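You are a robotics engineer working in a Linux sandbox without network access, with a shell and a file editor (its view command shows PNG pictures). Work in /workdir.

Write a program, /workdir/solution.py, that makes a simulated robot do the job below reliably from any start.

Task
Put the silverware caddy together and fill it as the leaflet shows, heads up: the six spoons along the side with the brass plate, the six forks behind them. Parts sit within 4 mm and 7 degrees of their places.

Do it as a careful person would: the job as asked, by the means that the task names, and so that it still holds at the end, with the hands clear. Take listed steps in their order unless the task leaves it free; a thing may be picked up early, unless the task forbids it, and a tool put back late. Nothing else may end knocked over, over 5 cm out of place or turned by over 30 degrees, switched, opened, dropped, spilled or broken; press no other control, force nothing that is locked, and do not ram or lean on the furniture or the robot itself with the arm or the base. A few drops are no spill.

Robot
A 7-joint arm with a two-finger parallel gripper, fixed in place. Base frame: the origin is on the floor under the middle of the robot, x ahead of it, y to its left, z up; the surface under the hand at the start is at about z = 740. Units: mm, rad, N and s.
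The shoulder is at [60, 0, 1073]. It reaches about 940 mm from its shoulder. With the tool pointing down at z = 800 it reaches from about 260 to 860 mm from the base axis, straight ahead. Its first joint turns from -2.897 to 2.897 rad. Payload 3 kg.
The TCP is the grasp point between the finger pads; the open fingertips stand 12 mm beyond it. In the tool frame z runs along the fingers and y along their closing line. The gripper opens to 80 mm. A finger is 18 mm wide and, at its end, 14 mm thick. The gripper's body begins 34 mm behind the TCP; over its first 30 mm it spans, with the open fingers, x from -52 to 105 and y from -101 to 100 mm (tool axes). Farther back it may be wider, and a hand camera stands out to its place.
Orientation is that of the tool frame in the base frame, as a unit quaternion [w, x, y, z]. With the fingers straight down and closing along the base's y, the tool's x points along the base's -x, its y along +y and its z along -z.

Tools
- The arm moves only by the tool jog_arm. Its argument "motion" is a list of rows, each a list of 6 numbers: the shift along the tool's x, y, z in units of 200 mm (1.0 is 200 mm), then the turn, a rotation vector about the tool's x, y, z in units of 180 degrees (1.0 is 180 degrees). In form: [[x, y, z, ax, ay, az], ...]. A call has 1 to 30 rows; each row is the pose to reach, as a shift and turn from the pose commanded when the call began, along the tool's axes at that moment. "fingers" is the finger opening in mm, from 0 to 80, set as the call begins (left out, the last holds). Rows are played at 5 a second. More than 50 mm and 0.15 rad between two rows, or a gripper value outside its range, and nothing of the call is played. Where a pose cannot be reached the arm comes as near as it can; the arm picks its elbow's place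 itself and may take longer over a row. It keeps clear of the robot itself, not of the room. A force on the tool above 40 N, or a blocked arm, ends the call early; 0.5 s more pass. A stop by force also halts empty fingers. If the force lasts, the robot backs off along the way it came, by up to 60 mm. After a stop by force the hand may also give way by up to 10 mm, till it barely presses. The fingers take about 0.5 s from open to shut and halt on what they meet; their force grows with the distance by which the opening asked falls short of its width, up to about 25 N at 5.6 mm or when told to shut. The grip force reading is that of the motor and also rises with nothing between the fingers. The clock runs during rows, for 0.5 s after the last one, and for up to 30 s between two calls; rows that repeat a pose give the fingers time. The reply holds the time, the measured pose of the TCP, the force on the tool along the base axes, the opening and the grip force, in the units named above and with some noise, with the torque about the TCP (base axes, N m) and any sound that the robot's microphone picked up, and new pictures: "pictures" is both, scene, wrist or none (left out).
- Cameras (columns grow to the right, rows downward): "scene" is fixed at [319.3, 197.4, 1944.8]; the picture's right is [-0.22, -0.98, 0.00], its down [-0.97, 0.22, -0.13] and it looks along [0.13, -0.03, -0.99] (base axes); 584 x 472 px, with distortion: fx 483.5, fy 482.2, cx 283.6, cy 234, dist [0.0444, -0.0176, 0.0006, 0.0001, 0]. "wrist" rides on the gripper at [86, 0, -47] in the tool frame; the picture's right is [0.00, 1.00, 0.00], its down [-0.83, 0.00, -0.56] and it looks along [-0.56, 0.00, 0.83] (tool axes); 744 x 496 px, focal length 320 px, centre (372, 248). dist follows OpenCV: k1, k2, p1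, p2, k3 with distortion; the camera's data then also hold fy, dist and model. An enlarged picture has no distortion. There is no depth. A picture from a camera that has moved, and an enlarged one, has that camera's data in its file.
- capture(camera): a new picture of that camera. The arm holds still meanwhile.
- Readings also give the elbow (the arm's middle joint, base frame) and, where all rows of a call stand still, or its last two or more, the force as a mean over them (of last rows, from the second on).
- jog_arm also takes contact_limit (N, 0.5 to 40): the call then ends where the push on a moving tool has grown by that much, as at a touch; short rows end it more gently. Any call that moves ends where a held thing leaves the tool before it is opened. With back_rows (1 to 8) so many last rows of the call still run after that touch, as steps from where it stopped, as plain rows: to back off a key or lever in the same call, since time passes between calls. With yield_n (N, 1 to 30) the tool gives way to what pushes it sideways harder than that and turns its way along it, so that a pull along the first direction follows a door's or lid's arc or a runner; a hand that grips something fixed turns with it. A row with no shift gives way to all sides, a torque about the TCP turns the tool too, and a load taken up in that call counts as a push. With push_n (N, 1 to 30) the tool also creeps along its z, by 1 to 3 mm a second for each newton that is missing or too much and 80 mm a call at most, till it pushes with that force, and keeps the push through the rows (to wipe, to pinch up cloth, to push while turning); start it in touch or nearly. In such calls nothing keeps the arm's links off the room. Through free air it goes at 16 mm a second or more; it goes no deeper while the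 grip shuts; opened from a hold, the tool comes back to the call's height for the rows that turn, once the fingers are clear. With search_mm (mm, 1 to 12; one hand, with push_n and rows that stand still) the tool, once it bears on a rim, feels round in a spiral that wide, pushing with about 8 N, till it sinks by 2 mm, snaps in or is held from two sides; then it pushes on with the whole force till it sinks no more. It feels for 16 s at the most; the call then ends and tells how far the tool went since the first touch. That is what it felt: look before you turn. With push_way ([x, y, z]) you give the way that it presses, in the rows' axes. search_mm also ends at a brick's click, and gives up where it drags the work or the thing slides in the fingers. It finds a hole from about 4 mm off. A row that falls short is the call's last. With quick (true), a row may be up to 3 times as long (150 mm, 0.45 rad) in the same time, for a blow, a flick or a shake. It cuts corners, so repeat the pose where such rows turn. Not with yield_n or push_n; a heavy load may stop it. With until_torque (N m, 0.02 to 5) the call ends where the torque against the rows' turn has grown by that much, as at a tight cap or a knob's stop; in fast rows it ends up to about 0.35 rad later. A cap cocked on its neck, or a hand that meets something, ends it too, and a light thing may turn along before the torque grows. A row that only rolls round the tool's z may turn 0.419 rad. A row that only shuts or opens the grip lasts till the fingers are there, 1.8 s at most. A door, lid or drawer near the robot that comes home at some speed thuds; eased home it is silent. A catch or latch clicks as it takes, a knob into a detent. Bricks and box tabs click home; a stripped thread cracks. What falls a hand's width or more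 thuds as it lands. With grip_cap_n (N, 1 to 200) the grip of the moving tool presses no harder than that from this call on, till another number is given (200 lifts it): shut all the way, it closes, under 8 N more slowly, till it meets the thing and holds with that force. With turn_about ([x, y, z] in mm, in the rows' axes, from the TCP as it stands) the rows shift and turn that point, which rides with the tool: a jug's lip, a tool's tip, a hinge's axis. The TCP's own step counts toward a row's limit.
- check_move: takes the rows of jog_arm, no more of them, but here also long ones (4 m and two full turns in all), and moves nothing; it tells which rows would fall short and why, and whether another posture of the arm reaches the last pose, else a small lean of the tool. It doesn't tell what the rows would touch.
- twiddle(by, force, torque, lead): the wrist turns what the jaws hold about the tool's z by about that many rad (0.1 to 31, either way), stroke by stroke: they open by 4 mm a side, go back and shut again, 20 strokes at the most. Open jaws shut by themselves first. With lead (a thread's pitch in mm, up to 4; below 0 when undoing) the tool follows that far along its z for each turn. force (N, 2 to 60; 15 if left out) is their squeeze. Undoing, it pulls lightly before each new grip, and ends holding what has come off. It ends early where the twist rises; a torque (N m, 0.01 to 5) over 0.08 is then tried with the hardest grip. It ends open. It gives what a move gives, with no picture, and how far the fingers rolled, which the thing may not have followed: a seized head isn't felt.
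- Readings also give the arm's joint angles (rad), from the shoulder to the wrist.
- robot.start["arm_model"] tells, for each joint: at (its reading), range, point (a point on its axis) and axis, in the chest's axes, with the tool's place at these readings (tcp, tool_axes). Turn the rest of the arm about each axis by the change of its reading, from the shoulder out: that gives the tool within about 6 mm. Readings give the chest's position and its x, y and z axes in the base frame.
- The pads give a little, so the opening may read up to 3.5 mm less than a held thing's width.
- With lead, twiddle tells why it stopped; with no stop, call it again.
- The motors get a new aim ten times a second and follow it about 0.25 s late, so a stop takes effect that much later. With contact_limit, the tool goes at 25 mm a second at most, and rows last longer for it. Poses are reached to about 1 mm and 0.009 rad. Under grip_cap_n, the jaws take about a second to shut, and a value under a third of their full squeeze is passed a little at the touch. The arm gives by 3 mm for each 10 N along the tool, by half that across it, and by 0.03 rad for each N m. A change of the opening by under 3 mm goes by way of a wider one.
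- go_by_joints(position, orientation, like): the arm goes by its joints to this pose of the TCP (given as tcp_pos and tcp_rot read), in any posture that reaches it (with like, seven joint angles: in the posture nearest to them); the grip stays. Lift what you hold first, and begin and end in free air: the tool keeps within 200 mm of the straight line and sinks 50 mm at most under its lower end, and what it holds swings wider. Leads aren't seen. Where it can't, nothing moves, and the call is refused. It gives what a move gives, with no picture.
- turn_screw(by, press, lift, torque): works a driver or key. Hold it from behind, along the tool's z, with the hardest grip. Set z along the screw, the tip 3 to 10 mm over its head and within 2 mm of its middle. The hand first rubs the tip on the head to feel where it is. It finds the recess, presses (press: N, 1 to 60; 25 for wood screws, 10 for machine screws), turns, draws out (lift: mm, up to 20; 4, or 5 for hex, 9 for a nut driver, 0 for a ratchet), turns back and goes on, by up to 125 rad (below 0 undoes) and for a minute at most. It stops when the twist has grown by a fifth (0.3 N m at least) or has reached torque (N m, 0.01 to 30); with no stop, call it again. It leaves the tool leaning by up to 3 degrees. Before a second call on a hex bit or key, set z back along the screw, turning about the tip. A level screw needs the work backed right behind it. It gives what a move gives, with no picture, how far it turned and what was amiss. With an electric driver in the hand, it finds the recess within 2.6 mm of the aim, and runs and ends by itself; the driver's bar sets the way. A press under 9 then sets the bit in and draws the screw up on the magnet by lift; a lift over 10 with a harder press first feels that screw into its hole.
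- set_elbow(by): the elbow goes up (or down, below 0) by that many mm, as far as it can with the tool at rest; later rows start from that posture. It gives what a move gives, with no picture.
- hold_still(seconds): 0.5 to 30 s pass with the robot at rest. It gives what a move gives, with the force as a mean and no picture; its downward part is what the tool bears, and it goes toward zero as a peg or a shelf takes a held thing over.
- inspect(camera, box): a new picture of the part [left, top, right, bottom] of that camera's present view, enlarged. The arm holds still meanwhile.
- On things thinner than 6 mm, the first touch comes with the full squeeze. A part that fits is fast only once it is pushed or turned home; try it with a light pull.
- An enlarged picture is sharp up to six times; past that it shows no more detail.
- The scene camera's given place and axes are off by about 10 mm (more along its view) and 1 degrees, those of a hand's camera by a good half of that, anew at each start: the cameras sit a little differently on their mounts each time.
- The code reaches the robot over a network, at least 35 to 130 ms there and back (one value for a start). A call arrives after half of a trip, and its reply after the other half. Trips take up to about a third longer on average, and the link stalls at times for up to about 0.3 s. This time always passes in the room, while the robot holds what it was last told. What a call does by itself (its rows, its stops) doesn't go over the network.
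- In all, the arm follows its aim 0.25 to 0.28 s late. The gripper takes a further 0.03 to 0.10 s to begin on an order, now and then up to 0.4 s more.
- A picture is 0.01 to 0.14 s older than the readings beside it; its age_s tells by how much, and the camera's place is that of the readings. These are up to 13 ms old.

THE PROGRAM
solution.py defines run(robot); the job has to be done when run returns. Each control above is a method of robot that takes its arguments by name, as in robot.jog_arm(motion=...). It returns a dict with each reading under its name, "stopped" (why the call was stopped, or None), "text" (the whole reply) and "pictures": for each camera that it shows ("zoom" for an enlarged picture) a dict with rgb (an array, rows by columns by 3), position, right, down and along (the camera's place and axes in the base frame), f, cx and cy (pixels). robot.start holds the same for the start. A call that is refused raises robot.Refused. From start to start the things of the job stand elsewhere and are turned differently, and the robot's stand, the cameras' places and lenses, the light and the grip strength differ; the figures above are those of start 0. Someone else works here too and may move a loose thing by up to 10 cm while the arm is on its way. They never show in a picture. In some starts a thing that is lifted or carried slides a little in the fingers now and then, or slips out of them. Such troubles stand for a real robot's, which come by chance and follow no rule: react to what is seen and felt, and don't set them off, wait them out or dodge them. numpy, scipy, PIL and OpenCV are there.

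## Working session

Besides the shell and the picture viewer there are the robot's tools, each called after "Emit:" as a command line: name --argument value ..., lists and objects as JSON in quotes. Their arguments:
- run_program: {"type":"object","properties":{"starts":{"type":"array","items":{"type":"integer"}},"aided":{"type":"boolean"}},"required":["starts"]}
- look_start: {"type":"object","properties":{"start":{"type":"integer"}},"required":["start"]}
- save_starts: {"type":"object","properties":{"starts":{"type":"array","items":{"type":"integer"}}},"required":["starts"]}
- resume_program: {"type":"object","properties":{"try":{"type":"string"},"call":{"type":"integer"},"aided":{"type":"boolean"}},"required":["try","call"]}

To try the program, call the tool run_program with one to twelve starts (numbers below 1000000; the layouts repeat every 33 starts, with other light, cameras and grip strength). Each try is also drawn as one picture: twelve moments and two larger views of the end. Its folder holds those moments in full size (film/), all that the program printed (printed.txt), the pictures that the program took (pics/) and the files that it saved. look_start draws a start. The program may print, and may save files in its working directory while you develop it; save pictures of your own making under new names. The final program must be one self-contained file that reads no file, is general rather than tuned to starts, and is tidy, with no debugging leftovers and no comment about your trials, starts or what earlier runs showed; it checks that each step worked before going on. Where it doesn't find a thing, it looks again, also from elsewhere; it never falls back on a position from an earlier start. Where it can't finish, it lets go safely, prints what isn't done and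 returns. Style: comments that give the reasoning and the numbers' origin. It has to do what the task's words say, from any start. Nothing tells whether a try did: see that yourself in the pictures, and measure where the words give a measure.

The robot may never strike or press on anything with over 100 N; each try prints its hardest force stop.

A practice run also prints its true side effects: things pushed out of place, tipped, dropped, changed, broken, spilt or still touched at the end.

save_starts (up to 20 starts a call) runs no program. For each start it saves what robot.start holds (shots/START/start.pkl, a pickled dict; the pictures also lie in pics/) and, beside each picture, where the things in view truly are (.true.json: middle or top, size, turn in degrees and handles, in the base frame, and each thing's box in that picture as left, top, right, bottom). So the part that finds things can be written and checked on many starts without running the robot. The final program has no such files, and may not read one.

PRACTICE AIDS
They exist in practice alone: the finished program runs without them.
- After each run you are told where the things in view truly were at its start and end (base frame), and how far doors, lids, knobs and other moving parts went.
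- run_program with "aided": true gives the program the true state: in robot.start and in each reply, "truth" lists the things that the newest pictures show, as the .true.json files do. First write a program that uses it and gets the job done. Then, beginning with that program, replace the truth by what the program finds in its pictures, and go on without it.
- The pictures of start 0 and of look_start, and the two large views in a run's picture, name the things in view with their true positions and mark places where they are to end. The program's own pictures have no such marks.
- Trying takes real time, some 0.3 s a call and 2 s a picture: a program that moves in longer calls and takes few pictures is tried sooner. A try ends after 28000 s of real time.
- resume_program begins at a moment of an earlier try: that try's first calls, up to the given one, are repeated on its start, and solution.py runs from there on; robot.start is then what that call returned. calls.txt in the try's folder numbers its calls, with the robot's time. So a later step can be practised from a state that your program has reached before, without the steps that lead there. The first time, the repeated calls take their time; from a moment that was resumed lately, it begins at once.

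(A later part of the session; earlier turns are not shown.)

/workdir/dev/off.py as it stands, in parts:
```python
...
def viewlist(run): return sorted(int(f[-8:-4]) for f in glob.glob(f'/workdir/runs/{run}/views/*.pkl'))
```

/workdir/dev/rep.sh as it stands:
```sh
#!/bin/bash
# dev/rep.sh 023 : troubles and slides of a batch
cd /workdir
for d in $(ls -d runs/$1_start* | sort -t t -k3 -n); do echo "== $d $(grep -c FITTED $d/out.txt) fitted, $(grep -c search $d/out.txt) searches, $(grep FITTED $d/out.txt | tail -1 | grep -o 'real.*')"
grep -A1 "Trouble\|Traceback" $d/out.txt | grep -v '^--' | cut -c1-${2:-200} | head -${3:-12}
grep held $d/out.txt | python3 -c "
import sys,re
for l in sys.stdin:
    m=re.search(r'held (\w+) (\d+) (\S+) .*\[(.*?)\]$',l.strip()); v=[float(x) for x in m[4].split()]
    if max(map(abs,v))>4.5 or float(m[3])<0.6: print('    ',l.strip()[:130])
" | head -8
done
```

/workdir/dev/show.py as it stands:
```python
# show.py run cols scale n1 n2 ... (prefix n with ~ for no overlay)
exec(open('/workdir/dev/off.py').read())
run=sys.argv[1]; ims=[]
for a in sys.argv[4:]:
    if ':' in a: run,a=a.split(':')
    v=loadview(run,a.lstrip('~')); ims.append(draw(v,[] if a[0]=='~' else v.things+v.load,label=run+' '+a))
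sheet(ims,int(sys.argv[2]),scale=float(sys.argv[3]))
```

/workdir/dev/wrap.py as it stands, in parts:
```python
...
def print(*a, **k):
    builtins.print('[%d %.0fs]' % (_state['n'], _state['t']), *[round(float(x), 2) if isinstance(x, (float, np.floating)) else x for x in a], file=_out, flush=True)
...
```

Emit:
run_program --starts '[33,34,35,36,37,38,39,40,41,42,43,44]' --aided true

```text
start 33: the program ran to its end; ended at 1114 s after 407 calls; force stops 0; side effects: none; picture: runs/023_start33/film.png
truly, at the start (base frame, mm): slate caddy base middle [610.0, 129.0, 753.0], turned -89.0 degrees; pine tree end middle [462.0, 239.0, 813.0], turned -109.0 degrees; pine tree end middle [461.0, 51.0, 813.0], turned -100.0 degrees; caddy rail middle [597.0, 332.0, 746.0], turned 0.0 degrees; caddy rail middle [576.0, -80.0, 746.0], turned 2.0 degrees; bistro fork middle [540.0, 383.0, 747.0], turned -91.0 degrees; bistro fork middle [541.0, 435.0, 747.0], turned -89.0 degrees; bistro fork middle [547.0, 478.0, 747.0], turned -90.0 degrees; bistro fork middle [535.0, 520.0, 747.0], turned -92.0 degrees; bistro fork middle [526.0, 569.0, 747.0], turned -89.0 degrees; bistro fork middle [662.0, 651.0, 747.0], turned -84.0 degrees; bistro spoon middle [532.0, -151.0, 747.0], turned -92.0 degrees; bistro spoon middle [538.0, -193.0, 747.0], turned -89.0 degrees; bistro spoon middle [544.0, -242.0, 747.0], turned -90.0 degrees; bistro spoon middle [526.0, -291.0, 747.0], turned -90.0 degrees; bistro spoon middle [538.0, -334.0, 747.0], turned -89.0 degrees
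truly, at the end (base frame, mm): slate caddy base middle [610.0, 129.0, 753.0], turned -89.0 degrees; pine tree end middle [608.0, 276.0, 818.0], turned -179.0 degrees; pine tree end middle [612.0, -18.0, 818.0], turned -179.0 degrees; caddy rail middle [645.0, 128.0, 824.0], turned 91.0 degrees; caddy rail middle [577.0, 127.0, 824.0], turned 91.0 degrees; bistro fork middle [644.0, 195.0, 850.0], turned -89.0 degrees; bistro fork middle [648.0, 19.0, 850.0], turned -89.0 degrees; bistro fork middle [646.0, 63.0, 850.0], turned -90.0 degrees; bistro fork middle [646.0, 107.0, 850.0], turned -89.0 degrees; bistro fork middle [643.0, 151.0, 850.0], turned -89.0 degrees; bistro fork middle [643.0, 237.0, 850.0], turned -89.0 degrees; bistro spoon middle [579.0, 18.0, 847.0], turned -89.0 degrees; bistro spoon middle [578.0, 62.0, 847.0], turned -89.0 degrees; bistro spoon middle [578.0, 105.0, 847.0], turned -89.0 degrees; bistro spoon middle [526.0, -291.0, 747.0], turned -90.0 degrees; bistro spoon middle [538.0, -334.0, 747.0], turned -89.0 degrees
left: [('spoon', -22.0, -34.0), ('spoon', -66.0, -34.0), ('spoon', -110.0, -34.0)] t 1102.0

start 34: the program ran to its end; ended at 1281 s after 442 calls; force stops 0; side effects: none; picture: runs/023_start34/film.png
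truly, at the start (base frame, mm): slate caddy base middle [483.0, 418.0, 753.0], turned -45.0 degrees; pine tree end middle [307.0, 408.0, 813.0], turned -50.0 degrees; pine tree end middle [395.0, 299.0, 813.0], turned -28.0 degrees; caddy rail middle [295.0, 544.0, 746.0], turned 45.0 degrees; caddy rail middle [593.0, 251.0, 746.0], turned 45.0 degrees; bistro fork middle [227.0, 557.0, 747.0], turned -47.0 degrees; bistro fork middle [182.0, 582.0, 747.0], turned -45.0 degrees; bistro fork middle [155.0, 619.0, 747.0], turned -45.0 degrees; bistro fork middle [116.0, 640.0, 747.0], turned -47.0 degrees; bistro fork middle [85.0, 680.0, 747.0], turned -43.0 degrees; bistro fork middle [41.0, 758.0, 747.0], turned -41.0 degrees; bistro spoon middle [614.0, 201.0, 747.0], turned -45.0 degrees; bistro spoon middle [623.0, 138.0, 747.0], turned -43.0 degrees; bistro spoon middle [662.0, 108.0, 747.0], turned -45.0 degrees; bistro spoon middle [688.0, 64.0, 747.0], turned -47.0 degrees; bistro spoon middle [723.0, 39.0, 747.0], turned -43.0 degrees
truly, at the end (base frame, mm): slate caddy base middle [483.0, 418.0, 753.0], turned -45.0 degrees; pine tree end middle [379.0, 522.0, 818.0], turned -135.0 degrees; pine tree end middle [587.0, 314.0, 818.0], turned 45.0 degrees; caddy rail middle [460.0, 395.0, 824.0], turned 135.0 degrees; caddy rail middle [508.0, 442.0, 824.0], turned 135.0 degrees; bistro fork middle [429.0, 520.0, 850.0], turned -46.0 degrees; bistro fork middle [462.0, 489.0, 850.0], turned -45.0 degrees; bistro fork middle [492.0, 458.0, 850.0], turned -45.0 degrees; bistro fork middle [524.0, 426.0, 850.0], turned -45.0 degrees; bistro fork middle [554.0, 396.0, 850.0], turned -45.0 degrees; bistro fork middle [586.0, 365.0, 850.0], turned -45.0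 degrees; bistro spoon middle [537.0, 317.0, 847.0], turned -45.0 degrees; bistro spoon middle [382.0, 474.0, 847.0], turned -45.0 degrees; bistro spoon middle [412.0, 442.0, 847.0], turned -45.0 degrees; bistro spoon middle [444.0, 410.0, 847.0], turned -45.0 degrees; bistro spoon middle [475.0, 379.0, 847.0], turned -45.0 degrees
left: [] t 1270.7

start 35: the program ran to its end; ended at 1143 s after 452 calls; force stops 0; side effects: none; picture: runs/023_start35/film.png
truly, at the start (base frame, mm): slate caddy base middle [560.0, 534.0, 753.0], turned -46.0 degrees; pine tree end middle [429.0, 474.0, 813.0], turned -78.0 degrees; pine tree end middle [482.0, 344.0, 813.0], turned -73.0 degrees; caddy rail middle [353.0, 616.0, 746.0], turned 45.0 degrees; caddy rail middle [673.0, 344.0, 746.0], turned 48.0 degrees; bistro fork middle [295.0, 628.0, 747.0], turned -49.0 degrees; bistro fork middle [280.0, 681.0, 747.0], turned -44.0 degrees; bistro fork middle [225.0, 689.0, 747.0], turned -45.0 degrees; bistro fork middle [193.0, 719.0, 747.0], turned -47.0 degrees; bistro fork middle [156.0, 751.0, 747.0], turned -43.0 degrees; bistro fork middle [99.0, 808.0, 747.0], turned -40.0 degrees; bistro spoon middle [656.0, 234.0, 747.0], turned -46.0 degrees; bistro spoon middle [694.0, 209.0, 747.0], turned -43.0 degrees; bistro spoon middle [733.0, 179.0, 747.0], turned -45.0 degrees; bistro spoon middle [759.0, 135.0, 747.0], turned -46.0 degrees; bistro spoon middle [793.0, 110.0, 747.0], turned -43.0 degrees
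truly, at the end (base frame, mm): slate caddy base middle [560.0, 534.0, 753.0], turned -46.0 degrees; pine tree end middle [458.0, 640.0, 818.0], turned -136.0 degrees; pine tree end middle [662.0, 428.0, 818.0], turned -136.0 degrees; caddy rail middle [535.0, 510.0, 824.0], turned 134.0 degrees; caddy rail middle [584.0, 558.0, 824.0], turned 134.0 degrees; bistro fork middle [661.0, 478.0, 850.0], turned -46.0 degrees; bistro fork middle [631.0, 509.0, 850.0], turned -46.0 degrees; bistro fork middle [599.0, 541.0, 850.0], turned -46.0 degrees; bistro fork middle [569.0, 573.0, 850.0], turned -46.0 degrees; bistro fork middle [539.0, 606.0, 850.0], turned -46.0 degrees; bistro fork middle [509.0, 636.0, 850.0], turned -46.0 degrees; bistro spoon middle [612.0, 431.0, 847.0], turned -46.0 degrees; bistro spoon middle [581.0, 463.0, 847.0], turned -46.0 degrees; bistro spoon middle [550.0, 494.0, 847.0], turned -46.0 degrees; bistro spoon middle [520.0, 526.0, 847.0], turned -46.0 degrees; bistro spoon middle [489.0, 558.0, 847.0], turned -46.0 degrees
left: [] t 1133.6

start 36: the program ran to its end; ended at 1262 s after 456 calls; force stops 0; side effects: none; picture: runs/023_start36/film.png
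truly, at the start (base frame, mm): slate caddy base middle [486.0, 501.0, 753.0], turned -43.0 degrees; pine tree end middle [313.0, 489.0, 813.0], turned -17.0 degrees; pine tree end middle [470.0, 346.0, 813.0], turned -35.0 degrees; caddy rail middle [308.0, 630.0, 746.0], turned 45.0 degrees; caddy rail middle [602.0, 326.0, 746.0], turned 44.0 degrees; bistro fork middle [236.0, 625.0, 747.0], turned -44.0 degrees; bistro fork middle [181.0, 655.0, 747.0], turned -43.0 degrees; bistro fork middle [155.0, 689.0, 747.0], turned -45.0 degrees; bistro fork middle [116.0, 711.0, 747.0], turned -46.0 degrees; bistro fork middle [115.0, 774.0, 747.0], turned -45.0 degrees; bistro fork middle [26.0, 807.0, 747.0], turned -26.0 degrees; bistro spoon middle [589.0, 235.0, 747.0], turned -46.0 degrees; bistro spoon middle [623.0, 209.0, 747.0], turned -43.0 degrees; bistro spoon middle [662.0, 179.0, 747.0], turned -45.0 degrees; bistro spoon middle [688.0, 135.0, 747.0], turned -46.0 degrees; bistro spoon middle [723.0, 110.0, 747.0], turned -43.0 degrees
truly, at the end (base frame, mm): slate caddy base middle [486.0, 501.0, 753.0], turned -43.0 degrees; pine tree end middle [380.0, 602.0, 818.0], turned -133.0 degrees; pine tree end middle [593.0, 400.0, 818.0], turned -133.0 degrees; caddy rail middle [464.0, 476.0, 824.0], turned 136.0 degrees; caddy rail middle [509.0, 526.0, 824.0], turned 136.0 degrees; bistro fork middle [589.0, 449.0, 850.0], turned -44.0 degrees; bistro fork middle [558.0, 481.0, 850.0], turned -44.0 degrees; bistro fork middle [525.0, 510.0, 850.0], turned -44.0 degrees; bistro fork middle [494.0, 540.0, 850.0], turned -43.0 degrees; bistro fork middle [462.0, 570.0, 850.0], turned -43.0 degrees; bistro fork middle [431.0, 601.0, 850.0], turned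 -43.0 degrees; bistro spoon middle [542.0, 400.0, 847.0], turned -44.0 degrees; bistro spoon middle [511.0, 431.0, 847.0], turned -44.0 degrees; bistro spoon middle [479.0, 461.0, 847.0], turned -44.0 degrees; bistro spoon middle [448.0, 492.0, 847.0], turned -44.0 degrees; bistro spoon middle [415.0, 520.0, 847.0], turned -44.0 degrees
left: [] t 1251.5

start 37: the program ran to its end; ended at 1439 s after 467 calls; force stops 0; side effects: none; picture: runs/023_start37/film.png
truly, at the start (base frame, mm): slate caddy base middle [532.0, 483.0, 753.0], turned -45.0 degrees; pine tree end middle [323.0, 457.0, 813.0], turned -58.0 degrees; pine tree end middle [487.0, 289.0, 813.0], turned -52.0 degrees; caddy rail middle [329.0, 586.0, 746.0], turned 45.0 degrees; caddy rail middle [635.0, 307.0, 746.0], turned 46.0 degrees; bistro fork middle [246.0, 585.0, 747.0], turned -43.0 degrees; bistro fork middle [216.0, 620.0, 747.0], turned -43.0 degrees; bistro fork middle [190.0, 654.0, 747.0], turned -45.0 degrees; bistro fork middle [152.0, 676.0, 747.0], turned -47.0 degrees; bistro fork middle [104.0, 692.0, 747.0], turned -43.0 degrees; bistro fork middle [118.0, 811.0, 747.0], turned -47.0 degrees; bistro spoon middle [619.0, 207.0, 747.0], turned -40.0 degrees; bistro spoon middle [658.0, 174.0, 747.0], turned -43.0 degrees; bistro spoon middle [697.0, 143.0, 747.0], turned -45.0 degrees; bistro spoon middle [724.0, 100.0, 747.0], turned -47.0 degrees; bistro spoon middle [758.0, 74.0, 747.0], turned -43.0 degrees
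truly, at the end (base frame, mm): slate caddy base middle [532.0, 483.0, 753.0], turned -45.0 degrees; pine tree end middle [429.0, 588.0, 818.0], turned -136.0 degrees; pine tree end middle [635.0, 379.0, 818.0], turned -135.0 degrees; caddy rail middle [508.0, 460.0, 824.0], turned 135.0 degrees; caddy rail middle [556.0, 507.0, 824.0], turned 135.0 degrees; bistro fork middle [478.0, 585.0, 850.0], turned -45.0 degrees; bistro fork middle [509.0, 553.0, 850.0], turned -45.0 degrees; bistro fork middle [540.0, 524.0, 850.0], turned -46.0 degrees; bistro fork middle [571.0, 491.0, 850.0], turned -45.0 degrees; bistro fork middle [602.0, 460.0, 850.0], turned -45.0 degrees; bistro fork middle [634.0, 430.0, 850.0], turned -46.0 degrees; bistro spoon middle [430.0, 537.0, 847.0], turned -45.0 degrees; bistro spoon middle [462.0, 506.0, 847.0], turned -45.0 degrees; bistro spoon middle [492.0, 475.0, 847.0], turned -46.0 degrees; bistro spoon middle [524.0, 443.0, 847.0], turned -46.0 degrees; bistro spoon middle [556.0, 412.0, 847.0], turned -46.0 degrees
left: [] t 1429.1

start 38: the program ran to its end; ended at 1126 s after 415 calls; force stops 0; side effects: none; picture: runs/023_start38/film.png
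truly, at the start (base frame, mm): slate caddy base middle [553.0, 515.0, 753.0], turned -51.0 degrees; pine tree end middle [393.0, 492.0, 813.0], turned -46.0 degrees; pine tree end middle [491.0, 366.0, 813.0], turned -75.0 degrees; caddy rail middle [352.0, 620.0, 746.0], turned 45.0 degrees; caddy rail middle [667.0, 320.0, 746.0], turned 46.0 degrees; bistro fork middle [286.0, 631.0, 747.0], turned -45.0 degrees; bistro fork middle [251.0, 655.0, 747.0], turned -43.0 degrees; bistro fork middle [225.0, 689.0, 747.0], turned -45.0 degrees; bistro fork middle [173.0, 702.0, 747.0], turned -44.0 degrees; bistro fork middle [156.0, 751.0, 747.0], turned -43.0 degrees; bistro fork middle [102.0, 792.0, 747.0], turned -50.0 degrees; bistro spoon middle [659.0, 235.0, 747.0], turned -46.0 degrees; bistro spoon middle [694.0, 209.0, 747.0], turned -43.0 degrees; bistro spoon middle [733.0, 179.0, 747.0], turned -45.0 degrees; bistro spoon middle [759.0, 135.0, 747.0], turned -46.0 degrees; bistro spoon middle [793.0, 110.0, 747.0], turned -43.0 degrees
truly, at the end (base frame, mm): slate caddy base middle [553.0, 515.0, 753.0], turned -51.0 degrees; pine tree end middle [460.0, 630.0, 818.0], turned -141.0 degrees; pine tree end middle [646.0, 402.0, 818.0], turned -141.0 degrees; caddy rail middle [528.0, 494.0, 824.0], turned 129.0 degrees; caddy rail middle [579.0, 537.0, 824.0], turned 129.0 degrees; bistro fork middle [649.0, 454.0, 850.0], turned -51.0 degrees; bistro fork middle [621.0, 487.0, 850.0], turned -51.0 degrees; bistro fork middle [593.0, 522.0, 850.0], turned -51.0 degrees; bistro fork middle [566.0, 555.0, 850.0], turned -51.0 degrees; bistro fork middle [539.0, 588.0, 850.0], turned -51.0 degrees; bistro fork middle [511.0, 622.0, 850.0], turned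 -51.0 degrees; bistro spoon middle [598.0, 409.0, 847.0], turned -51.0 degrees; bistro spoon middle [569.0, 442.0, 847.0], turned -51.0 degrees; bistro spoon middle [542.0, 476.0, 847.0], turned -51.0 degrees; bistro spoon middle [512.0, 511.0, 847.0], turned -51.0 degrees; bistro spoon middle [484.0, 545.0, 847.0], turned -51.0 degrees
left: [] t 1116.8

start 39: the program ran to its end; ended at 1366 s after 454 calls; force stops 0; side effects: none; picture: runs/023_start39/film.png
truly, at the start (base frame, mm): slate caddy base middle [416.0, 521.0, 753.0], turned -16.0 degrees; pine tree end middle [248.0, 413.0, 813.0], turned -19.0 degrees; pine tree end middle [346.0, 324.0, 813.0], turned -36.0 degrees; caddy rail middle [223.0, 622.0, 746.0], turned 45.0 degrees; caddy rail middle [521.0, 316.0, 746.0], turned 44.0 degrees; bistro fork middle [162.0, 624.0, 747.0], turned -45.0 degrees; bistro fork middle [124.0, 659.0, 747.0], turned -41.0 degrees; bistro fork middle [72.0, 678.0, 747.0], turned -45.0 degrees; bistro fork middle [46.0, 711.0, 747.0], turned -47.0 degrees; bistro fork middle [14.0, 751.0, 747.0], turned -43.0 degrees; bistro fork middle [18.0, 836.0, 747.0], turned -54.0 degrees; bistro spoon middle [518.0, 235.0, 747.0], turned -47.0 degrees; bistro spoon middle [552.0, 209.0, 747.0], turned -43.0 degrees; bistro spoon middle [591.0, 178.0, 747.0], turned -45.0 degrees; bistro spoon middle [618.0, 135.0, 747.0], turned -47.0 degrees; bistro spoon middle [652.0, 109.0, 747.0], turned -43.0 degrees
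truly, at the end (base frame, mm): slate caddy base middle [416.0, 521.0, 753.0], turned -16.0 degrees; pine tree end middle [275.0, 562.0, 818.0], turned -106.0 degrees; pine tree end middle [557.0, 480.0, 818.0], turned -106.0 degrees; caddy rail middle [425.0, 554.0, 824.0], turned 164.0 degrees; caddy rail middle [406.0, 489.0, 824.0], turned 164.0 degrees; bistro fork middle [320.0, 585.0, 850.0], turned -16.0 degrees; bistro fork middle [363.0, 571.0, 850.0], turned -16.0 degrees; bistro fork middle [405.0, 561.0, 850.0], turned -16.0 degrees; bistro fork middle [447.0, 548.0, 850.0], turned -16.0 degrees; bistro fork middle [489.0, 534.0, 850.0], turned -16.0 degrees; bistro fork middle [531.0, 522.0, 850.0], turned -16.0 degrees; bistro spoon middle [302.0, 519.0, 847.0], turned -16.0 degrees; bistro spoon middle [344.0, 508.0, 847.0], turned -16.0 degrees; bistro spoon middle [385.0, 495.0, 847.0], turned -16.0 degrees; bistro spoon middle [427.0, 481.0, 847.0], turned -16.0 degrees; bistro spoon middle [471.0, 471.0, 847.0], turned -16.0 degrees
left: [] t 1355.4

start 40: the program ran to its end; ended at 1243 s after 457 calls; force stops 1, the hardest at 40 N; side effects: none; picture: runs/023_start40/film.png
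truly, at the start (base frame, mm): slate caddy base middle [533.0, 499.0, 753.0], turned -43.0 degrees; pine tree end middle [363.0, 477.0, 813.0], turned -60.0 degrees; pine tree end middle [501.0, 316.0, 813.0], turned -58.0 degrees; caddy rail middle [358.0, 624.0, 746.0], turned 44.0 degrees; caddy rail middle [668.0, 333.0, 746.0], turned 44.0 degrees; bistro fork middle [282.0, 616.0, 747.0], turned -47.0 degrees; bistro fork middle [251.0, 655.0, 747.0], turned -43.0 degrees; bistro fork middle [226.0, 689.0, 747.0], turned -45.0 degrees; bistro fork middle [187.0, 711.0, 747.0], turned -47.0 degrees; bistro fork middle [156.0, 751.0, 747.0], turned -43.0 degrees; bistro fork middle [114.0, 822.0, 747.0], turned -29.0 degrees; bistro spoon middle [659.0, 235.0, 747.0], turned -47.0 degrees; bistro spoon middle [694.0, 209.0, 747.0], turned -43.0 degrees; bistro spoon middle [733.0, 178.0, 747.0], turned -45.0 degrees; bistro spoon middle [759.0, 135.0, 747.0], turned -47.0 degrees; bistro spoon middle [793.0, 109.0, 747.0], turned -43.0 degrees
truly, at the end (base frame, mm): slate caddy base middle [533.0, 499.0, 753.0], turned -43.0 degrees; pine tree end middle [425.0, 599.0, 818.0], turned -132.0 degrees; pine tree end middle [641.0, 400.0, 818.0], turned -133.0 degrees; caddy rail middle [556.0, 525.0, 824.0], turned 138.0 degrees; caddy rail middle [510.0, 474.0, 824.0], turned 137.0 degrees; bistro fork middle [639.0, 450.0, 850.0], turned -42.0 degrees; bistro fork middle [604.0, 481.0, 850.0], turned -43.0 degrees; bistro fork middle [573.0, 509.0, 850.0], turned -43.0 degrees; bistro fork middle [539.0, 540.0, 850.0], turned -42.0 degrees; bistro fork middle [506.0, 569.0, 850.0], turned -42.0 degrees; bistro fork middle [476.0, 599.0, 850.0], turned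 -43.0 degrees; bistro spoon middle [591.0, 402.0, 847.0], turned -43.0 degrees; bistro spoon middle [559.0, 430.0, 847.0], turned -43.0 degrees; bistro spoon middle [527.0, 459.0, 847.0], turned -43.0 degrees; bistro spoon middle [494.0, 488.0, 847.0], turned -43.0 degrees; bistro spoon middle [461.0, 519.0, 847.0], turned -43.0 degrees
left: [] t 1232.5

start 41: the program ran to its end; ended at 1161 s after 367 calls; force stops 0; side effects: none; picture: runs/023_start41/film.png
truly, at the start (base frame, mm): slate caddy base middle [538.0, 498.0, 753.0], turned -46.0 degrees; pine tree end middle [363.0, 421.0, 813.0], turned -40.0 degrees; pine tree end middle [514.0, 328.0, 813.0], turned -51.0 degrees; caddy rail middle [361.0, 611.0, 746.0], turned 48.0 degrees; caddy rail middle [664.0, 322.0, 746.0], turned 45.0 degrees; bistro fork middle [275.0, 607.0, 747.0], turned -50.0 degrees; bistro fork middle [251.0, 655.0, 747.0], turned -43.0 degrees; bistro fork middle [225.0, 689.0, 747.0], turned -45.0 degrees; bistro fork middle [187.0, 711.0, 747.0], turned -46.0 degrees; bistro fork middle [177.0, 770.0, 747.0], turned -46.0 degrees; bistro fork middle [91.0, 813.0, 747.0], turned -58.0 degrees; bistro spoon middle [651.0, 238.0, 747.0], turned -46.0 degrees; bistro spoon middle [690.0, 205.0, 747.0], turned -44.0 degrees; bistro spoon middle [733.0, 179.0, 747.0], turned -45.0 degrees; bistro spoon middle [759.0, 135.0, 747.0], turned -46.0 degrees; bistro spoon middle [793.0, 110.0, 747.0], turned -43.0 degrees
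truly, at the end (base frame, mm): slate caddy base middle [538.0, 498.0, 753.0], turned -46.0 degrees; pine tree end middle [640.0, 392.0, 818.0], turned -136.0 degrees; pine tree end middle [436.0, 604.0, 818.0], turned -136.0 degrees; caddy rail middle [563.0, 522.0, 824.0], turned 134.0 degrees; caddy rail middle [513.0, 474.0, 824.0], turned 134.0 degrees; bistro fork middle [639.0, 441.0, 850.0], turned -46.0 degrees; bistro fork middle [609.0, 474.0, 850.0], turned -46.0 degrees; bistro fork middle [578.0, 508.0, 850.0], turned -46.0 degrees; bistro fork middle [548.0, 538.0, 850.0], turned -46.0 degrees; bistro fork middle [177.0, 770.0, 747.0], turned -46.0 degrees; bistro fork middle [516.0, 568.0, 850.0], turned -46.0 degrees; bistro spoon middle [651.0, 238.0, 747.0], turned -46.0 degrees; bistro spoon middle [690.0, 205.0, 747.0], turned -44.0 degrees; bistro spoon middle [733.0, 179.0, 747.0], turned -45.0 degrees; bistro spoon middle [759.0, 135.0, 747.0], turned -46.0 degrees; bistro spoon middle [793.0, 110.0, 747.0], turned -43.0 degrees
left: [('fork', -110.0, 34.0), ('spoon', 110.0, -34.0), ('spoon', 66.0, -34.0), ('spoon', 22.0, -34.0), ('spoon', -22.0, -34.0), ('spoon', -66.0, -34.0), ('spoon', -110.0, -34.0)] t 1152.9

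start 42: the program ran to its end; ended at 1142 s after 407 calls; force stops 0; side effects: none; picture: runs/023_start42/film.png
truly, at the start (base frame, mm): slate caddy base middle [441.0, 484.0, 753.0], turned -51.0 degrees; pine tree end middle [267.0, 453.0, 813.0], turned -69.0 degrees; pine tree end middle [391.0, 292.0, 813.0], turned -10.0 degrees; caddy rail middle [258.0, 586.0, 746.0], turned 45.0 degrees; caddy rail middle [556.0, 293.0, 746.0], turned 49.0 degrees; bistro fork middle [179.0, 579.0, 747.0], turned -43.0 degrees; bistro fork middle [147.0, 623.0, 747.0], turned -44.0 degrees; bistro fork middle [120.0, 654.0, 747.0], turned -45.0 degrees; bistro fork middle [66.0, 662.0, 747.0], turned -47.0 degrees; bistro fork middle [50.0, 715.0, 747.0], turned -43.0 degrees; bistro fork middle [65.0, 824.0, 747.0], turned -40.0 degrees; bistro spoon middle [553.0, 199.0, 747.0], turned -47.0 degrees; bistro spoon middle [587.0, 174.0, 747.0], turned -43.0 degrees; bistro spoon middle [627.0, 143.0, 747.0], turned -45.0 degrees; bistro spoon middle [653.0, 100.0, 747.0], turned -47.0 degrees; bistro spoon middle [687.0, 74.0, 747.0], turned -43.0 degrees
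truly, at the end (base frame, mm): slate caddy base middle [441.0, 484.0, 753.0], turned -51.0 degrees; pine tree end middle [348.0, 597.0, 818.0], turned -141.0 degrees; pine tree end middle [534.0, 370.0, 818.0], turned 39.0 degrees; caddy rail middle [467.0, 505.0, 824.0], turned 129.0 degrees; caddy rail middle [415.0, 461.0, 824.0], turned 129.0 degrees; bistro fork middle [537.0, 420.0, 850.0], turned -51.0 degrees; bistro fork middle [509.0, 455.0, 850.0], turned -51.0 degrees; bistro fork middle [481.0, 488.0, 850.0], turned -51.0 degrees; bistro fork middle [453.0, 521.0, 850.0], turned -51.0 degrees; bistro fork middle [424.0, 556.0, 850.0], turned -50.0 degrees; bistro fork middle [397.0, 591.0, 850.0], turned -51.0 degrees; bistro spoon middle [485.0, 377.0, 847.0], turned -50.0 degrees; bistro spoon middle [457.0, 410.0, 847.0], turned -51.0 degrees; bistro spoon middle [430.0, 445.0, 847.0], turned -51.0 degrees; bistro spoon middle [401.0, 479.0, 847.0], turned -50.0 degrees; bistro spoon middle [373.0, 513.0, 847.0], turned -50.0 degrees
left: [] t 1132.7

start 43: the program ran to its end; ended at 1208 s after 461 calls; force stops 0; side effects: none; picture: runs/023_start43/film.png
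truly, at the start (base frame, mm): slate caddy base middle [465.0, 563.0, 753.0], turned -53.0 degrees; pine tree end middle [271.0, 523.0, 813.0], turned -54.0 degrees; pine tree end middle [325.0, 381.0, 813.0], turned -12.0 degrees; caddy rail middle [222.0, 622.0, 746.0], turned 46.0 degrees; caddy rail middle [519.0, 313.0, 746.0], turned 46.0 degrees; bistro fork middle [133.0, 614.0, 747.0], turned -47.0 degrees; bistro fork middle [110.0, 655.0, 747.0], turned -43.0 degrees; bistro fork middle [84.0, 689.0, 747.0], turned -45.0 degrees; bistro fork middle [46.0, 711.0, 747.0], turned -47.0 degrees; bistro fork middle [14.0, 751.0, 747.0], turned -43.0 degrees; bistro fork middle [2.0, 842.0, 747.0], turned -57.0 degrees; bistro spoon middle [518.0, 235.0, 747.0], turned -47.0 degrees; bistro spoon middle [552.0, 209.0, 747.0], turned -43.0 degrees; bistro spoon middle [591.0, 178.0, 747.0], turned -45.0 degrees; bistro spoon middle [618.0, 135.0, 747.0], turned -47.0 degrees; bistro spoon middle [652.0, 109.0, 747.0], turned -43.0 degrees
truly, at the end (base frame, mm): slate caddy base middle [465.0, 563.0, 753.0], turned -53.0 degrees; pine tree end middle [376.0, 680.0, 818.0], turned -142.0 degrees; pine tree end middle [554.0, 446.0, 818.0], turned 37.0 degrees; caddy rail middle [438.0, 543.0, 824.0], turned 127.0 degrees; caddy rail middle [492.0, 584.0, 824.0], turned 127.0 degrees; bistro fork middle [559.0, 496.0, 850.0], turned -53.0 degrees; bistro fork middle [531.0, 530.0, 850.0], turned -53.0 degrees; bistro fork middle [505.0, 568.0, 850.0], turned -53.0 degrees; bistro fork middle [480.0, 602.0, 850.0], turned -53.0 degrees; bistro fork middle [453.0, 637.0, 850.0], turned -53.0 degrees; bistro fork middle [424.0, 672.0, 850.0], turned -53.0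 degrees; bistro spoon middle [504.0, 456.0, 847.0], turned -53.0 degrees; bistro spoon middle [478.0, 491.0, 847.0], turned -53.0 degrees; bistro spoon middle [451.0, 525.0, 847.0], turned -53.0 degrees; bistro spoon middle [424.0, 561.0, 847.0], turned -53.0 degrees; bistro spoon middle [396.0, 595.0, 847.0], turned -53.0 degrees
left: [] t 1198.7

start 44: the program ran to its end; ended at 1477 s after 473 calls; force stops 0; side effects: none; picture: runs/023_start44/film.png
truly, at the start (base frame, mm): slate caddy base middle [450.0, 409.0, 753.0], turned 150.0 degrees; pine tree end middle [252.0, 344.0, 813.0], turned -59.0 degrees; pine tree end middle [399.0, 244.0, 813.0], turned -38.0 degrees; caddy rail middle [310.0, 567.0, 746.0], turned 45.0 degrees; caddy rail middle [570.0, 224.0, 746.0], turned 43.0 degrees; bistro fork middle [186.0, 519.0, 747.0], turned -47.0 degrees; bistro fork middle [145.0, 549.0, 747.0], turned -43.0 degrees; bistro fork middle [120.0, 583.0, 747.0], turned -45.0 degrees; bistro fork middle [87.0, 611.0, 747.0], turned -44.0 degrees; bistro fork middle [37.0, 631.0, 747.0], turned -43.0 degrees; bistro fork middle [56.0, 752.0, 747.0], turned -42.0 degrees; bistro spoon middle [553.0, 129.0, 747.0], turned -47.0 degrees; bistro spoon middle [587.0, 103.0, 747.0], turned -43.0 degrees; bistro spoon middle [627.0, 72.0, 747.0], turned -45.0 degrees; bistro spoon middle [653.0, 29.0, 747.0], turned -47.0 degrees; bistro spoon middle [687.0, 3.0, 747.0], turned -43.0 degrees
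truly, at the end (base frame, mm): slate caddy base middle [450.0, 409.0, 753.0], turned 150.0 degrees; pine tree end middle [323.0, 482.0, 818.0], turned -119.0 degrees; pine tree end middle [578.0, 336.0, 818.0], turned -119.0 degrees; caddy rail middle [467.0, 438.0, 824.0], turned 150.0 degrees; caddy rail middle [433.0, 380.0, 824.0], turned 150.0 degrees; bistro fork middle [339.0, 433.0, 850.0], turned 150.0 degrees; bistro fork middle [376.0, 412.0, 850.0], turned 151.0 degrees; bistro fork middle [414.0, 391.0, 850.0], turned 150.0 degrees; bistro fork middle [452.0, 368.0, 850.0], turned 150.0 degrees; bistro fork middle [490.0, 348.0, 850.0], turned 150.0 degrees; bistro fork middle [529.0, 325.0, 850.0], turned 150.0 degrees; bistro spoon middle [373.0, 492.0, 847.0], turned 151.0 degrees; bistro spoon middle [408.0, 471.0, 847.0], turned 151.0 degrees; bistro spoon middle [448.0, 447.0, 847.0], turned 151.0 degrees; bistro spoon middle [484.0, 427.0, 847.0], turned 150.0 degrees; bistro spoon middle [525.0, 404.0, 847.0], turned 151.0 degrees
left: [] t 1466.8
```

```bash
cd /workdir; dev/rep.sh 023 190 8
```

```text
== runs/023_start33 13 fitted, 0 searches, real 1202 cpu 100
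[339 921s] Trouble: the arm fell short of its aim.
[340 922s]    truth [('spoon', [526.0, -291.0, 747.0], -90.0, 90), ('spoon', [538.0, -334.0, 747.0], -89.0, 90)] tcp [ 523.1 -288.1  918.5]
[348 947s] Trouble: the arm fell short of its aim.
[349 948s]    truth [('spoon', [526.0, -291.0, 747.0], -90.0, 90), ('spoon', [538.0, -334.0, 747.0], -89.0, 90)] tcp [ 523.1 -288.6  919.3]
[357 973s] Trouble: the arm fell short of its aim.
[358 974s]    truth [('spoon', [526.0, -291.0, 747.0], -90.0, 90), ('spoon', [538.0, -334.0, 747.0], -89.0, 90)] tcp [ 524.5 -288.8  918.7]
[366 1000s] Trouble: the arm fell short of its aim.
[367 1001s]    truth [('spoon', [526.0, -291.0, 747.0], -90.0, 90), ('spoon', [538.0, -334.0, 747.0], -89.0, 90)] tcp [ 523.8 -288.6  919.4]
== runs/023_start34 16 fitted, 0 searches, real 1631 cpu 143
     [321 922s] held spoon 7 0.63 [-1.63 -0.28  3.59] [-0.69  1.48  0.33] [-0.98 -0.48  5.86]
== runs/023_start35 16 fitted, 0 searches, real 1543 cpu 118
== runs/023_start36 16 fitted, 5 searches, real 1635 cpu 145
[73 217s] Trouble: the move was stopped in row 7: the held thing left the tool.
[74 218s]    truth [('rail', [301.0, 615.0, 746.0], 51.0, 0)] tcp [270.9 579.1 932.2]
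     [22 70s] held end 55 0.79 [ 9.65 -0.44 22.25] [-0.02 19.18  0.05] [39.12 -0.4  17.12]
     [28 98s] held end 2 0.79 [-3.46 -0.46  2.69] [-0.3   6.28 -0.33] [ 8.   -0.17 -2.28]
== runs/023_start37 16 fitted, 10 searches, real 1891 cpu 143
== runs/023_start38 16 fitted, 0 searches, real 1506 cpu 124
== runs/023_start39 16 fitted, 3 searches, real 1776 cpu 162
== runs/023_start40 16 fitted, 3 searches, real 1677 cpu 121
== runs/023_start41 9 fitted, 0 searches, real 756 cpu 50
[258 665s] Trouble: no loose fork is to be seen.
[259 667s]    truth [('fork', [639.0, 441.0, 850.0], -46.0, 0)] tcp [718.7 208.6 880.8]
[273 739s] Trouble: no loose fork is to be seen.
[274 742s]    truth [] tcp [820.9 102.3 880.2]
[288 810s] Trouble: no loose fork is to be seen.
[289 812s]    truth [] tcp [ 537.7   84.5 1015.2]
[302 876s] Trouble: no loose fork is to be seen.
[303 878s]    truth [] tcp [ 534.6   86.2 1012.7]
== runs/023_start42 16 fitted, 1 searches, real 1503 cpu 130
== runs/023_start43 16 fitted, 3 searches, real 1605 cpu 122
== runs/023_start44 16 fitted, 5 searches, real 1995 cpu 217Traceback (most recent call last):
  File "<string>", line 4, in <module>
    m=re.search(r'held (\w+) (\d+) (\S+) .*\[(.*?)\]$',l.strip()); v=[float(x) for x in m[4].split()]
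                                                                                        ~^^^
TypeError: 'NoneType' object is not subscriptable
```

```bash
cd /workdir; sed -n 333,340p runs/023_start33/calls.log | cut -c1-520; sed -n '/^\[31[0-9]/,/^\[339/p' runs/023_start33/out.txt | grep -v spy| cut -c1-170; echo; grep -n "40 N" runs/023_start40/calls.log | head -1 | cut -c1-400; grep -B1 search runs/023_start{37,40,44,36,39,43}/out.txt | grep -v "^--" | cut -c10-110 | grep -v spy | head -40
```

```text
333 jog_arm 27 {'contact_limit': 7.0, 'pictures': 'wrist'} -> 899.9 [577.2, 106.7, 919.7] [-0.012, 0.711, -0.703, 0.02] F [-0.1, -0.1, -0.4] T [-0.02, 0.02, 0.01] w 8.0 23.9  
334 jog_arm 3 {'fingers': 22.0} -> 901.2 [577.2, 106.7, 919.7] [-0.012, 0.711, -0.703, 0.02] F [-0.15, 0.05, -0.09] T [0.02, 0.0, -0.02] w 21.7 0.1  
335 jog_arm 3 {} -> 902.4 [575.5, 107.2, 964.1] [-0.012, 0.711, -0.702, 0.02] F [-0.4, 0.2, -0.3] T [0.0, -0.01, -0.03] w 21.7 0.1  
336 jog_arm 23 {'fingers': 80.0, 'pictures': 'wrist'} -> 908.9 [524.5, -289.5, 928.3] [-0.026, 0.276, 0.961, 0.008] F [0.59, 0.35, -0.37] T [-0.02, -0.01, -0.03] w 80.1 0.1  
337 set_elbow 0 {'by': 200.0} -> 913.4 [524.1, -289.4, 928.5] [-0.027, 0.276, 0.961, 0.008] F [-0.4, -0.7, 0.1] T [-0.01, -0.03, 0.0] w 80.1 0.1  {'out of reach, approached as far as the arm can': 'row 1'}
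338 jog_arm 30 {'fingers': 24.0} -> 919.9 [522.7, -289.6, 929.8] [-0.006, 0.989, -0.124, -0.081] F [0.7, 0.7, 0.1] T [0.0, -0.01, -0.01] w 24.0 0.0  {'out of reach, approached as far as the arm can': 'row 28 (row 28: joint 1, 7 at its end (1 is at the shoulder); short by 1.0 mm and 0.105 rad)'}
339 jog_arm 6 {'fingers': 24.0, 'pictures': 'wrist'} -> 920.9 [523.2, -287.9, 918.4] [-0.007, 0.989, -0.125, -0.082] F [1.1, -0.3, 0.0] T [-0.02, 0.01, 0.02] w 24.0 0.1  {'out of reach, approached as far as the arm can': 'row 1 (row 1: joint 1, 7 at its end (1 is at the shoulder); short by 24.0 mm and 0.0 rad)'}
340 jog_arm 1 {'pictures': 'wrist'} -> 921.8 [523.1, -288.1, 918.5] [-0.007, 0.989, -0.125, -0.081] F [-0.01, 0.09, -0.29] T [-0.01, -0.03, -0.02] w 24.0 0.1  
[311 843s] grasp spoon 14.1 [-0.2   0.01  0.46]
[314 857s] held spoon 2 0.78 [ 0.37  0.05 -0.5 ] [-0.87 -0.44  0.17] [ 0.18  0.15 -1.17]
[317 866s] stop spoon 4.16 [-0.45 -0.22  4.56] [-0.03, 0.01, 0.0]
[324 883s] grasp spoon 8.0 [0.55 0.   0.2 ]
[324 883s] pinch 150.69 [-0.7, 0.2, -0.2] [-0.03, 0.03, 0.01] [-86. -44. 106. 121.  50.  54. -74.]
[326 888s] held spoon 2 0.84 [ 0.33  0.19 -0.74] [ 0.81 -0.3  -0.26] [-0.5  -2.14 -0.63]
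[333 900s] stop spoon 1.0 [-0.14 -0.19  1.03] [-0.02, 0.02, 0.01]
[335 902s] FITTED ('spoon', 22.0, -34.0) [('spoon', [578.0, 105.0, 847.0], -89.0, 0)] [576.65 106.   846.48] -89.12 real 1202 cpu 100
[336 909s] stand spoon [ 526.16 -291.43  747.7 ] [ 0.   -8.38 90.  ] 15.0 -24.0
[339 921s] Trouble: the arm fell short of its aim.

11:11 jog_arm 13 {'contact_limit': 3.0} -> 38.9 [532.4, 497.3, 778.4] [-0.002, -0.396, 0.918, -0.001] F [-1.3, 0.2, 0.1] T [0.01, -0.01, -0.02] w 0.0 0.1 stopped in row 9: the force on the tool passed its limit at 40 N (the  {'stops so far': '1, the hardest at 40 N', 'stopped in row 9': 'the force on the tool passed its limit at 40 N (the readings are from after the stop); the commanded pose is no
start37/out.txt:[88 243s] search [-0.91 -0.38 -0.7 ]
start37/out.txt:[147 424s] search [-0.61  0.36 -0.94]
start37/out.txt:[177 513s] search [ 1.07 -0.48  0.07]
start37/out.txt:[210 603s] search [ 0.01 -0.5   0.32]
start37/out.txt:[248 730s] search [-0.16 -1.07 -0.89]
start37/out.txt:[284 848s] search [-0.9  -0.84 -0.17]
start37/out.txt:[340 1046s] search [-0.23  0.09 -0.06]
start37/out.txt:[374 1155s] search [-0.79 -0.77  0.67]
start37/out.txt:[408 1268s] search [-0.72 -0.77 -0.93]
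start37/out.txt:[449 1386s] search [-0.13  0.14  1.56]
start40/out.txt:[43 125s] search [ 3.03  3.18 12.8 ]
start40/out.txt:[278 738s] search [ 0.68  1.75 -2.34]
start40/out.txt:[401 1090s] search [-0.61  1.   -2.15]
start44/out.txt:[97 273s] search [-0.38 -0.27 -0.79]
start44/out.txt:[217 639s] search [1.16 1.35 0.66]
start44/out.txt:[251 750s] search [-0.25  0.36 -0.85]
start44/out.txt:[282 862s] search [-0.09 -0.33 -0.8 ]
start44/out.txt:[455 1422s] search [ 0.43 -0.9   0.69]
start36/out.txt:[26 94s] search [ 1.53  1.13 13.02]
start36/out.txt:[32 120s] search [ 3.57  4.94 -0.53]
start36/out.txt:[220 598s] search [-0.59  0.07  1.71]
start36/out.txt:[262 702s] search [-0.56 -0.47  1.65]
start36/out.txt:[407 1127s] search [-0.64  1.52  0.74]
start39/out.txt:[79 244s] search [ 0.18 -0.21 -0.48]
start39/out.txt:[144 428s] search [0.73 0.63 0.94]
start39/out.txt:[304 937s] search [ 0.25  0.46 -0.82]
start43/out.txt:[25 84s] search [ 2.78 -3.33 -2.5 ]
start43/out.txt:[214 536s] search [ 0.18 -0.45  0.48]
start43/out.txt:[376 980s] search [ 0.99 -1.05 -1.35]
```

```bash
cd /workdir; grep -v spy runs/023_start41/out.txt | sed -n '/^\[1[89][0-9]/,/^\[259/p' | cut -c1-150; python3 - <<'E'
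exec(open('/workdir/dev/off.py').read())
print([n for n in viewlist('023_start41') if 170<n<262])
E
```

```text
[182 438s] held fork 2 0.77 [ 0.75 -0.09 -0.23] [ 0.16 -0.44  0.45] [ 0.56 -0.83 -0.89]
[187 448s] stop fork 5.19 [-0.34 -0.75  5.79] [0.08, 0.04, 0.02]
[195 465s] grasp fork 3.0 [ 0.22 -0.21 -0.26]
[195 465s] pinch 143.94 [0.0, -0.3, -0.1] [0.02, 0.0, 0.02] [ 72.  28. -16. 107.   1.  37. -52.]
[197 470s] held fork 2 0.76 [1.19 1.67 0.42] [ 1.   -0.06  0.08] [ 0.98 -1.19  0.98]
[200 479s] stop fork 1.0 [ 0.3   1.07 -0.15] [-0.01, -0.01, -0.04]
[202 482s] FITTED ('fork', -22.0, 34.0) [('fork', [548.0, 538.0, 850.0], -46.0, 0)] [547.05 537.24 849.2 ] -46.14 real 627 cpu 42
[203 486s] bring near [ 90.71 812.89 747.7 ] to [186.74 711.08 747.7 ] (80, 0, 10)
[204 493s] last look fork 0.75 169 [-0.71 -0.44  0.  ]
[207 497s] grasp fork 14.1 [0.95 0.35 1.27]
[213 510s] stand fork [186.66 709.79 747.7 ] [ 0.   -8.38 90.  ] 15.0 -24.0
[214 518s] last look fork 0.77 153 [0.75 0.88 0.  ]
[218 524s] grasp fork 14.4 [-0.68  1.39 -0.38]
[221 533s] held fork 2 0.77 [ 0.98 -0.21 -0.65] [-0.04 -0.39  0.13] [ 0.82 -0.39 -1.26]
[224 542s] stop fork 4.47 [0.65 0.25 3.97] [-0.03, 0.04, -0.01]
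[230 557s] grasp fork 3.1 [-0.84  0.96  1.03]
[230 557s] pinch 147.39 [-0.1, -0.4, 0.5] [-0.05, 0.0, 0.02] [ 75.  28. -20. 107.   4.  38. -54.]
[232 562s] held fork 2 0.81 [ 0.95  1.22 -0.27] [ 0.38 -0.48  0.06] [-0.47  0.12 -0.07]
[239 574s] stop fork 1.0 [-0.71  0.08  1.23] [0.0, 0.03, 0.02]
[241 577s] FITTED ('fork', -66.0, 34.0) [('fork', [516.0, 568.0, 850.0], -46.0, 0)] [516.56 568.97 849.2 ] -46.14 real 756 cpu 50
[258 665s] Trouble: no loose fork is to be seen.
[259 667s]    truth [('fork', [639.0, 441.0, 850.0], -46.0, 0)] tcp [718.7 208.6 880.8]
[173, 174, 182, 197, 203, 204, 213, 214, 221, 232, 242, 243, 244, 246, 248, 249, 250, 251, 252, 253, 254, 255, 256, 257, 258, 259]
```

```bash
cd /workdir; python3 dev/show.py 023_start41 3 0.55 173 203 213 244 246 248 249 251 252; sed -n 9,12p runs/023_start40/calls.log | cut -c1-700; grep "table\|calib" runs/02[23]*/out.txt | cut -c6-80 | paste - - | awk '{print $1,$4,$5,$NF}'; for s in 33 37; do grep pinch runs/023_start$s/out.txt | sed 's/.*\[\(.*\)\]$/\1/'; done
```

```text
9 jog_arm 11 {'fingers': 0.0} -> 35.7 [534.9, 497.7, 808.8] [-0.002, -0.392, 0.92, -0.001] F [0.23, 0.45, -0.58] T [0.03, 0.0, 0.01] w 0.0 16.3  
10 jog_arm 1 {} -> 36.6 [532.9, 498.1, 790.3] [-0.002, -0.397, 0.918, -0.001] F [0.2, 0.1, 0.3] T [0.01, -0.01, 0.03] w 0.0 16.5  
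11 jog_arm 13 {'contact_limit': 3.0} -> 38.9 [532.4, 497.3, 778.4] [-0.002, -0.396, 0.918, -0.001] F [-1.3, 0.2, 0.1] T [0.01, -0.01, -0.02] w 0.0 0.1 stopped in row 9: the force on the tool passed its limit at 40 N (the  {'stops so far': '1, the hardest at 40 N', 'stopped in row 9': 'the force on the tool passed its limit at 40 N (the readings are from after the stop); the commanded pose is now the measured one'}
12 jog_arm 2 {} -> 39.9 [531.8, 499.1, 818.7] [0.0, -0.397, 0.918, 0.0] F [0.0, 0.1, -0.5] T [-0.01, 0.02, 0.02] w 0.0 0.0  {'stops so far': '1, the hardest at 40 N'}
022_start0/out.txt:[6 0.85 0.76 0.2
022_start11/out.txt:[7 0.88 0.78 0.5
022_start3/out.txt:[6 0.86 0.71 0.4
022_start6/out.txt:[7 0.88 0.81 0.1
023_start33/out.txt:[6 0.84 0.74 0.2
023_start34/out.txt:[8 0.87 0.78 0.3
023_start35/out.txt:[6 0.92 0.88 0.3
023_start36/out.txt:[8 0.88 0.73 0.4
023_start37/out.txt:[7 0.86 0.78 0.3
023_start38/out.txt:[6 0.93 0.87 0.3
023_start39/out.txt:[8 0.88 0.78 0.4
023_start40/out.txt:[8 0.89 0.8 0.4
023_start41/out.txt:[8 0.89 0.78 0.2
023_start42/out.txt:[7 0.85 0.74 0.3
023_start43/out.txt:[7 0.92 0.81 0.2
023_start44/out.txt:[8 0.91 0.78 0.2
 30.  13.  -5. 129. -14.  32. -29.
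 41.  13. -15. 129. -10.  32. -32.
 50.  14. -24. 128.  -6.  32. -35.
 63.  16. -37. 129.   1.  31. -40.
 67.  17. -41. 129.   4.  32. -42.
 48.  14. -22. 129.  -7.  32. -35.
  5.  15.  20. 125. -12.  40. -33.
-21.  21.  47. 123. -26.  43. -23.
-86. -44. 106. 121.  50.  54. -74.
  22.   24.   14.  112.    1.   34. -126.
  20.   25.   15.  112.    0.   35. -125.
  19.   25.   17.  112.   -1.   35. -124.
  17.   25.   19.  112.   -2.   35. -123.
  17.   25.   19.  112.   -3.   35. -123.
  17.   25.   19.  112.   -2.   35. -123.
  15.   28.   23.  106.  -13.   45. -115.
  12.   29.   26.  106.  -14.   46. -114.
   6.   30.   33.  106.  -20.   47. -111.
   2.   32.   37.  106.  -23.   48. -109.
  -3.   35.   44.  105.  -29.   49. -106.
  -8.   38.   50.  104.  -33.   52. -111.
```

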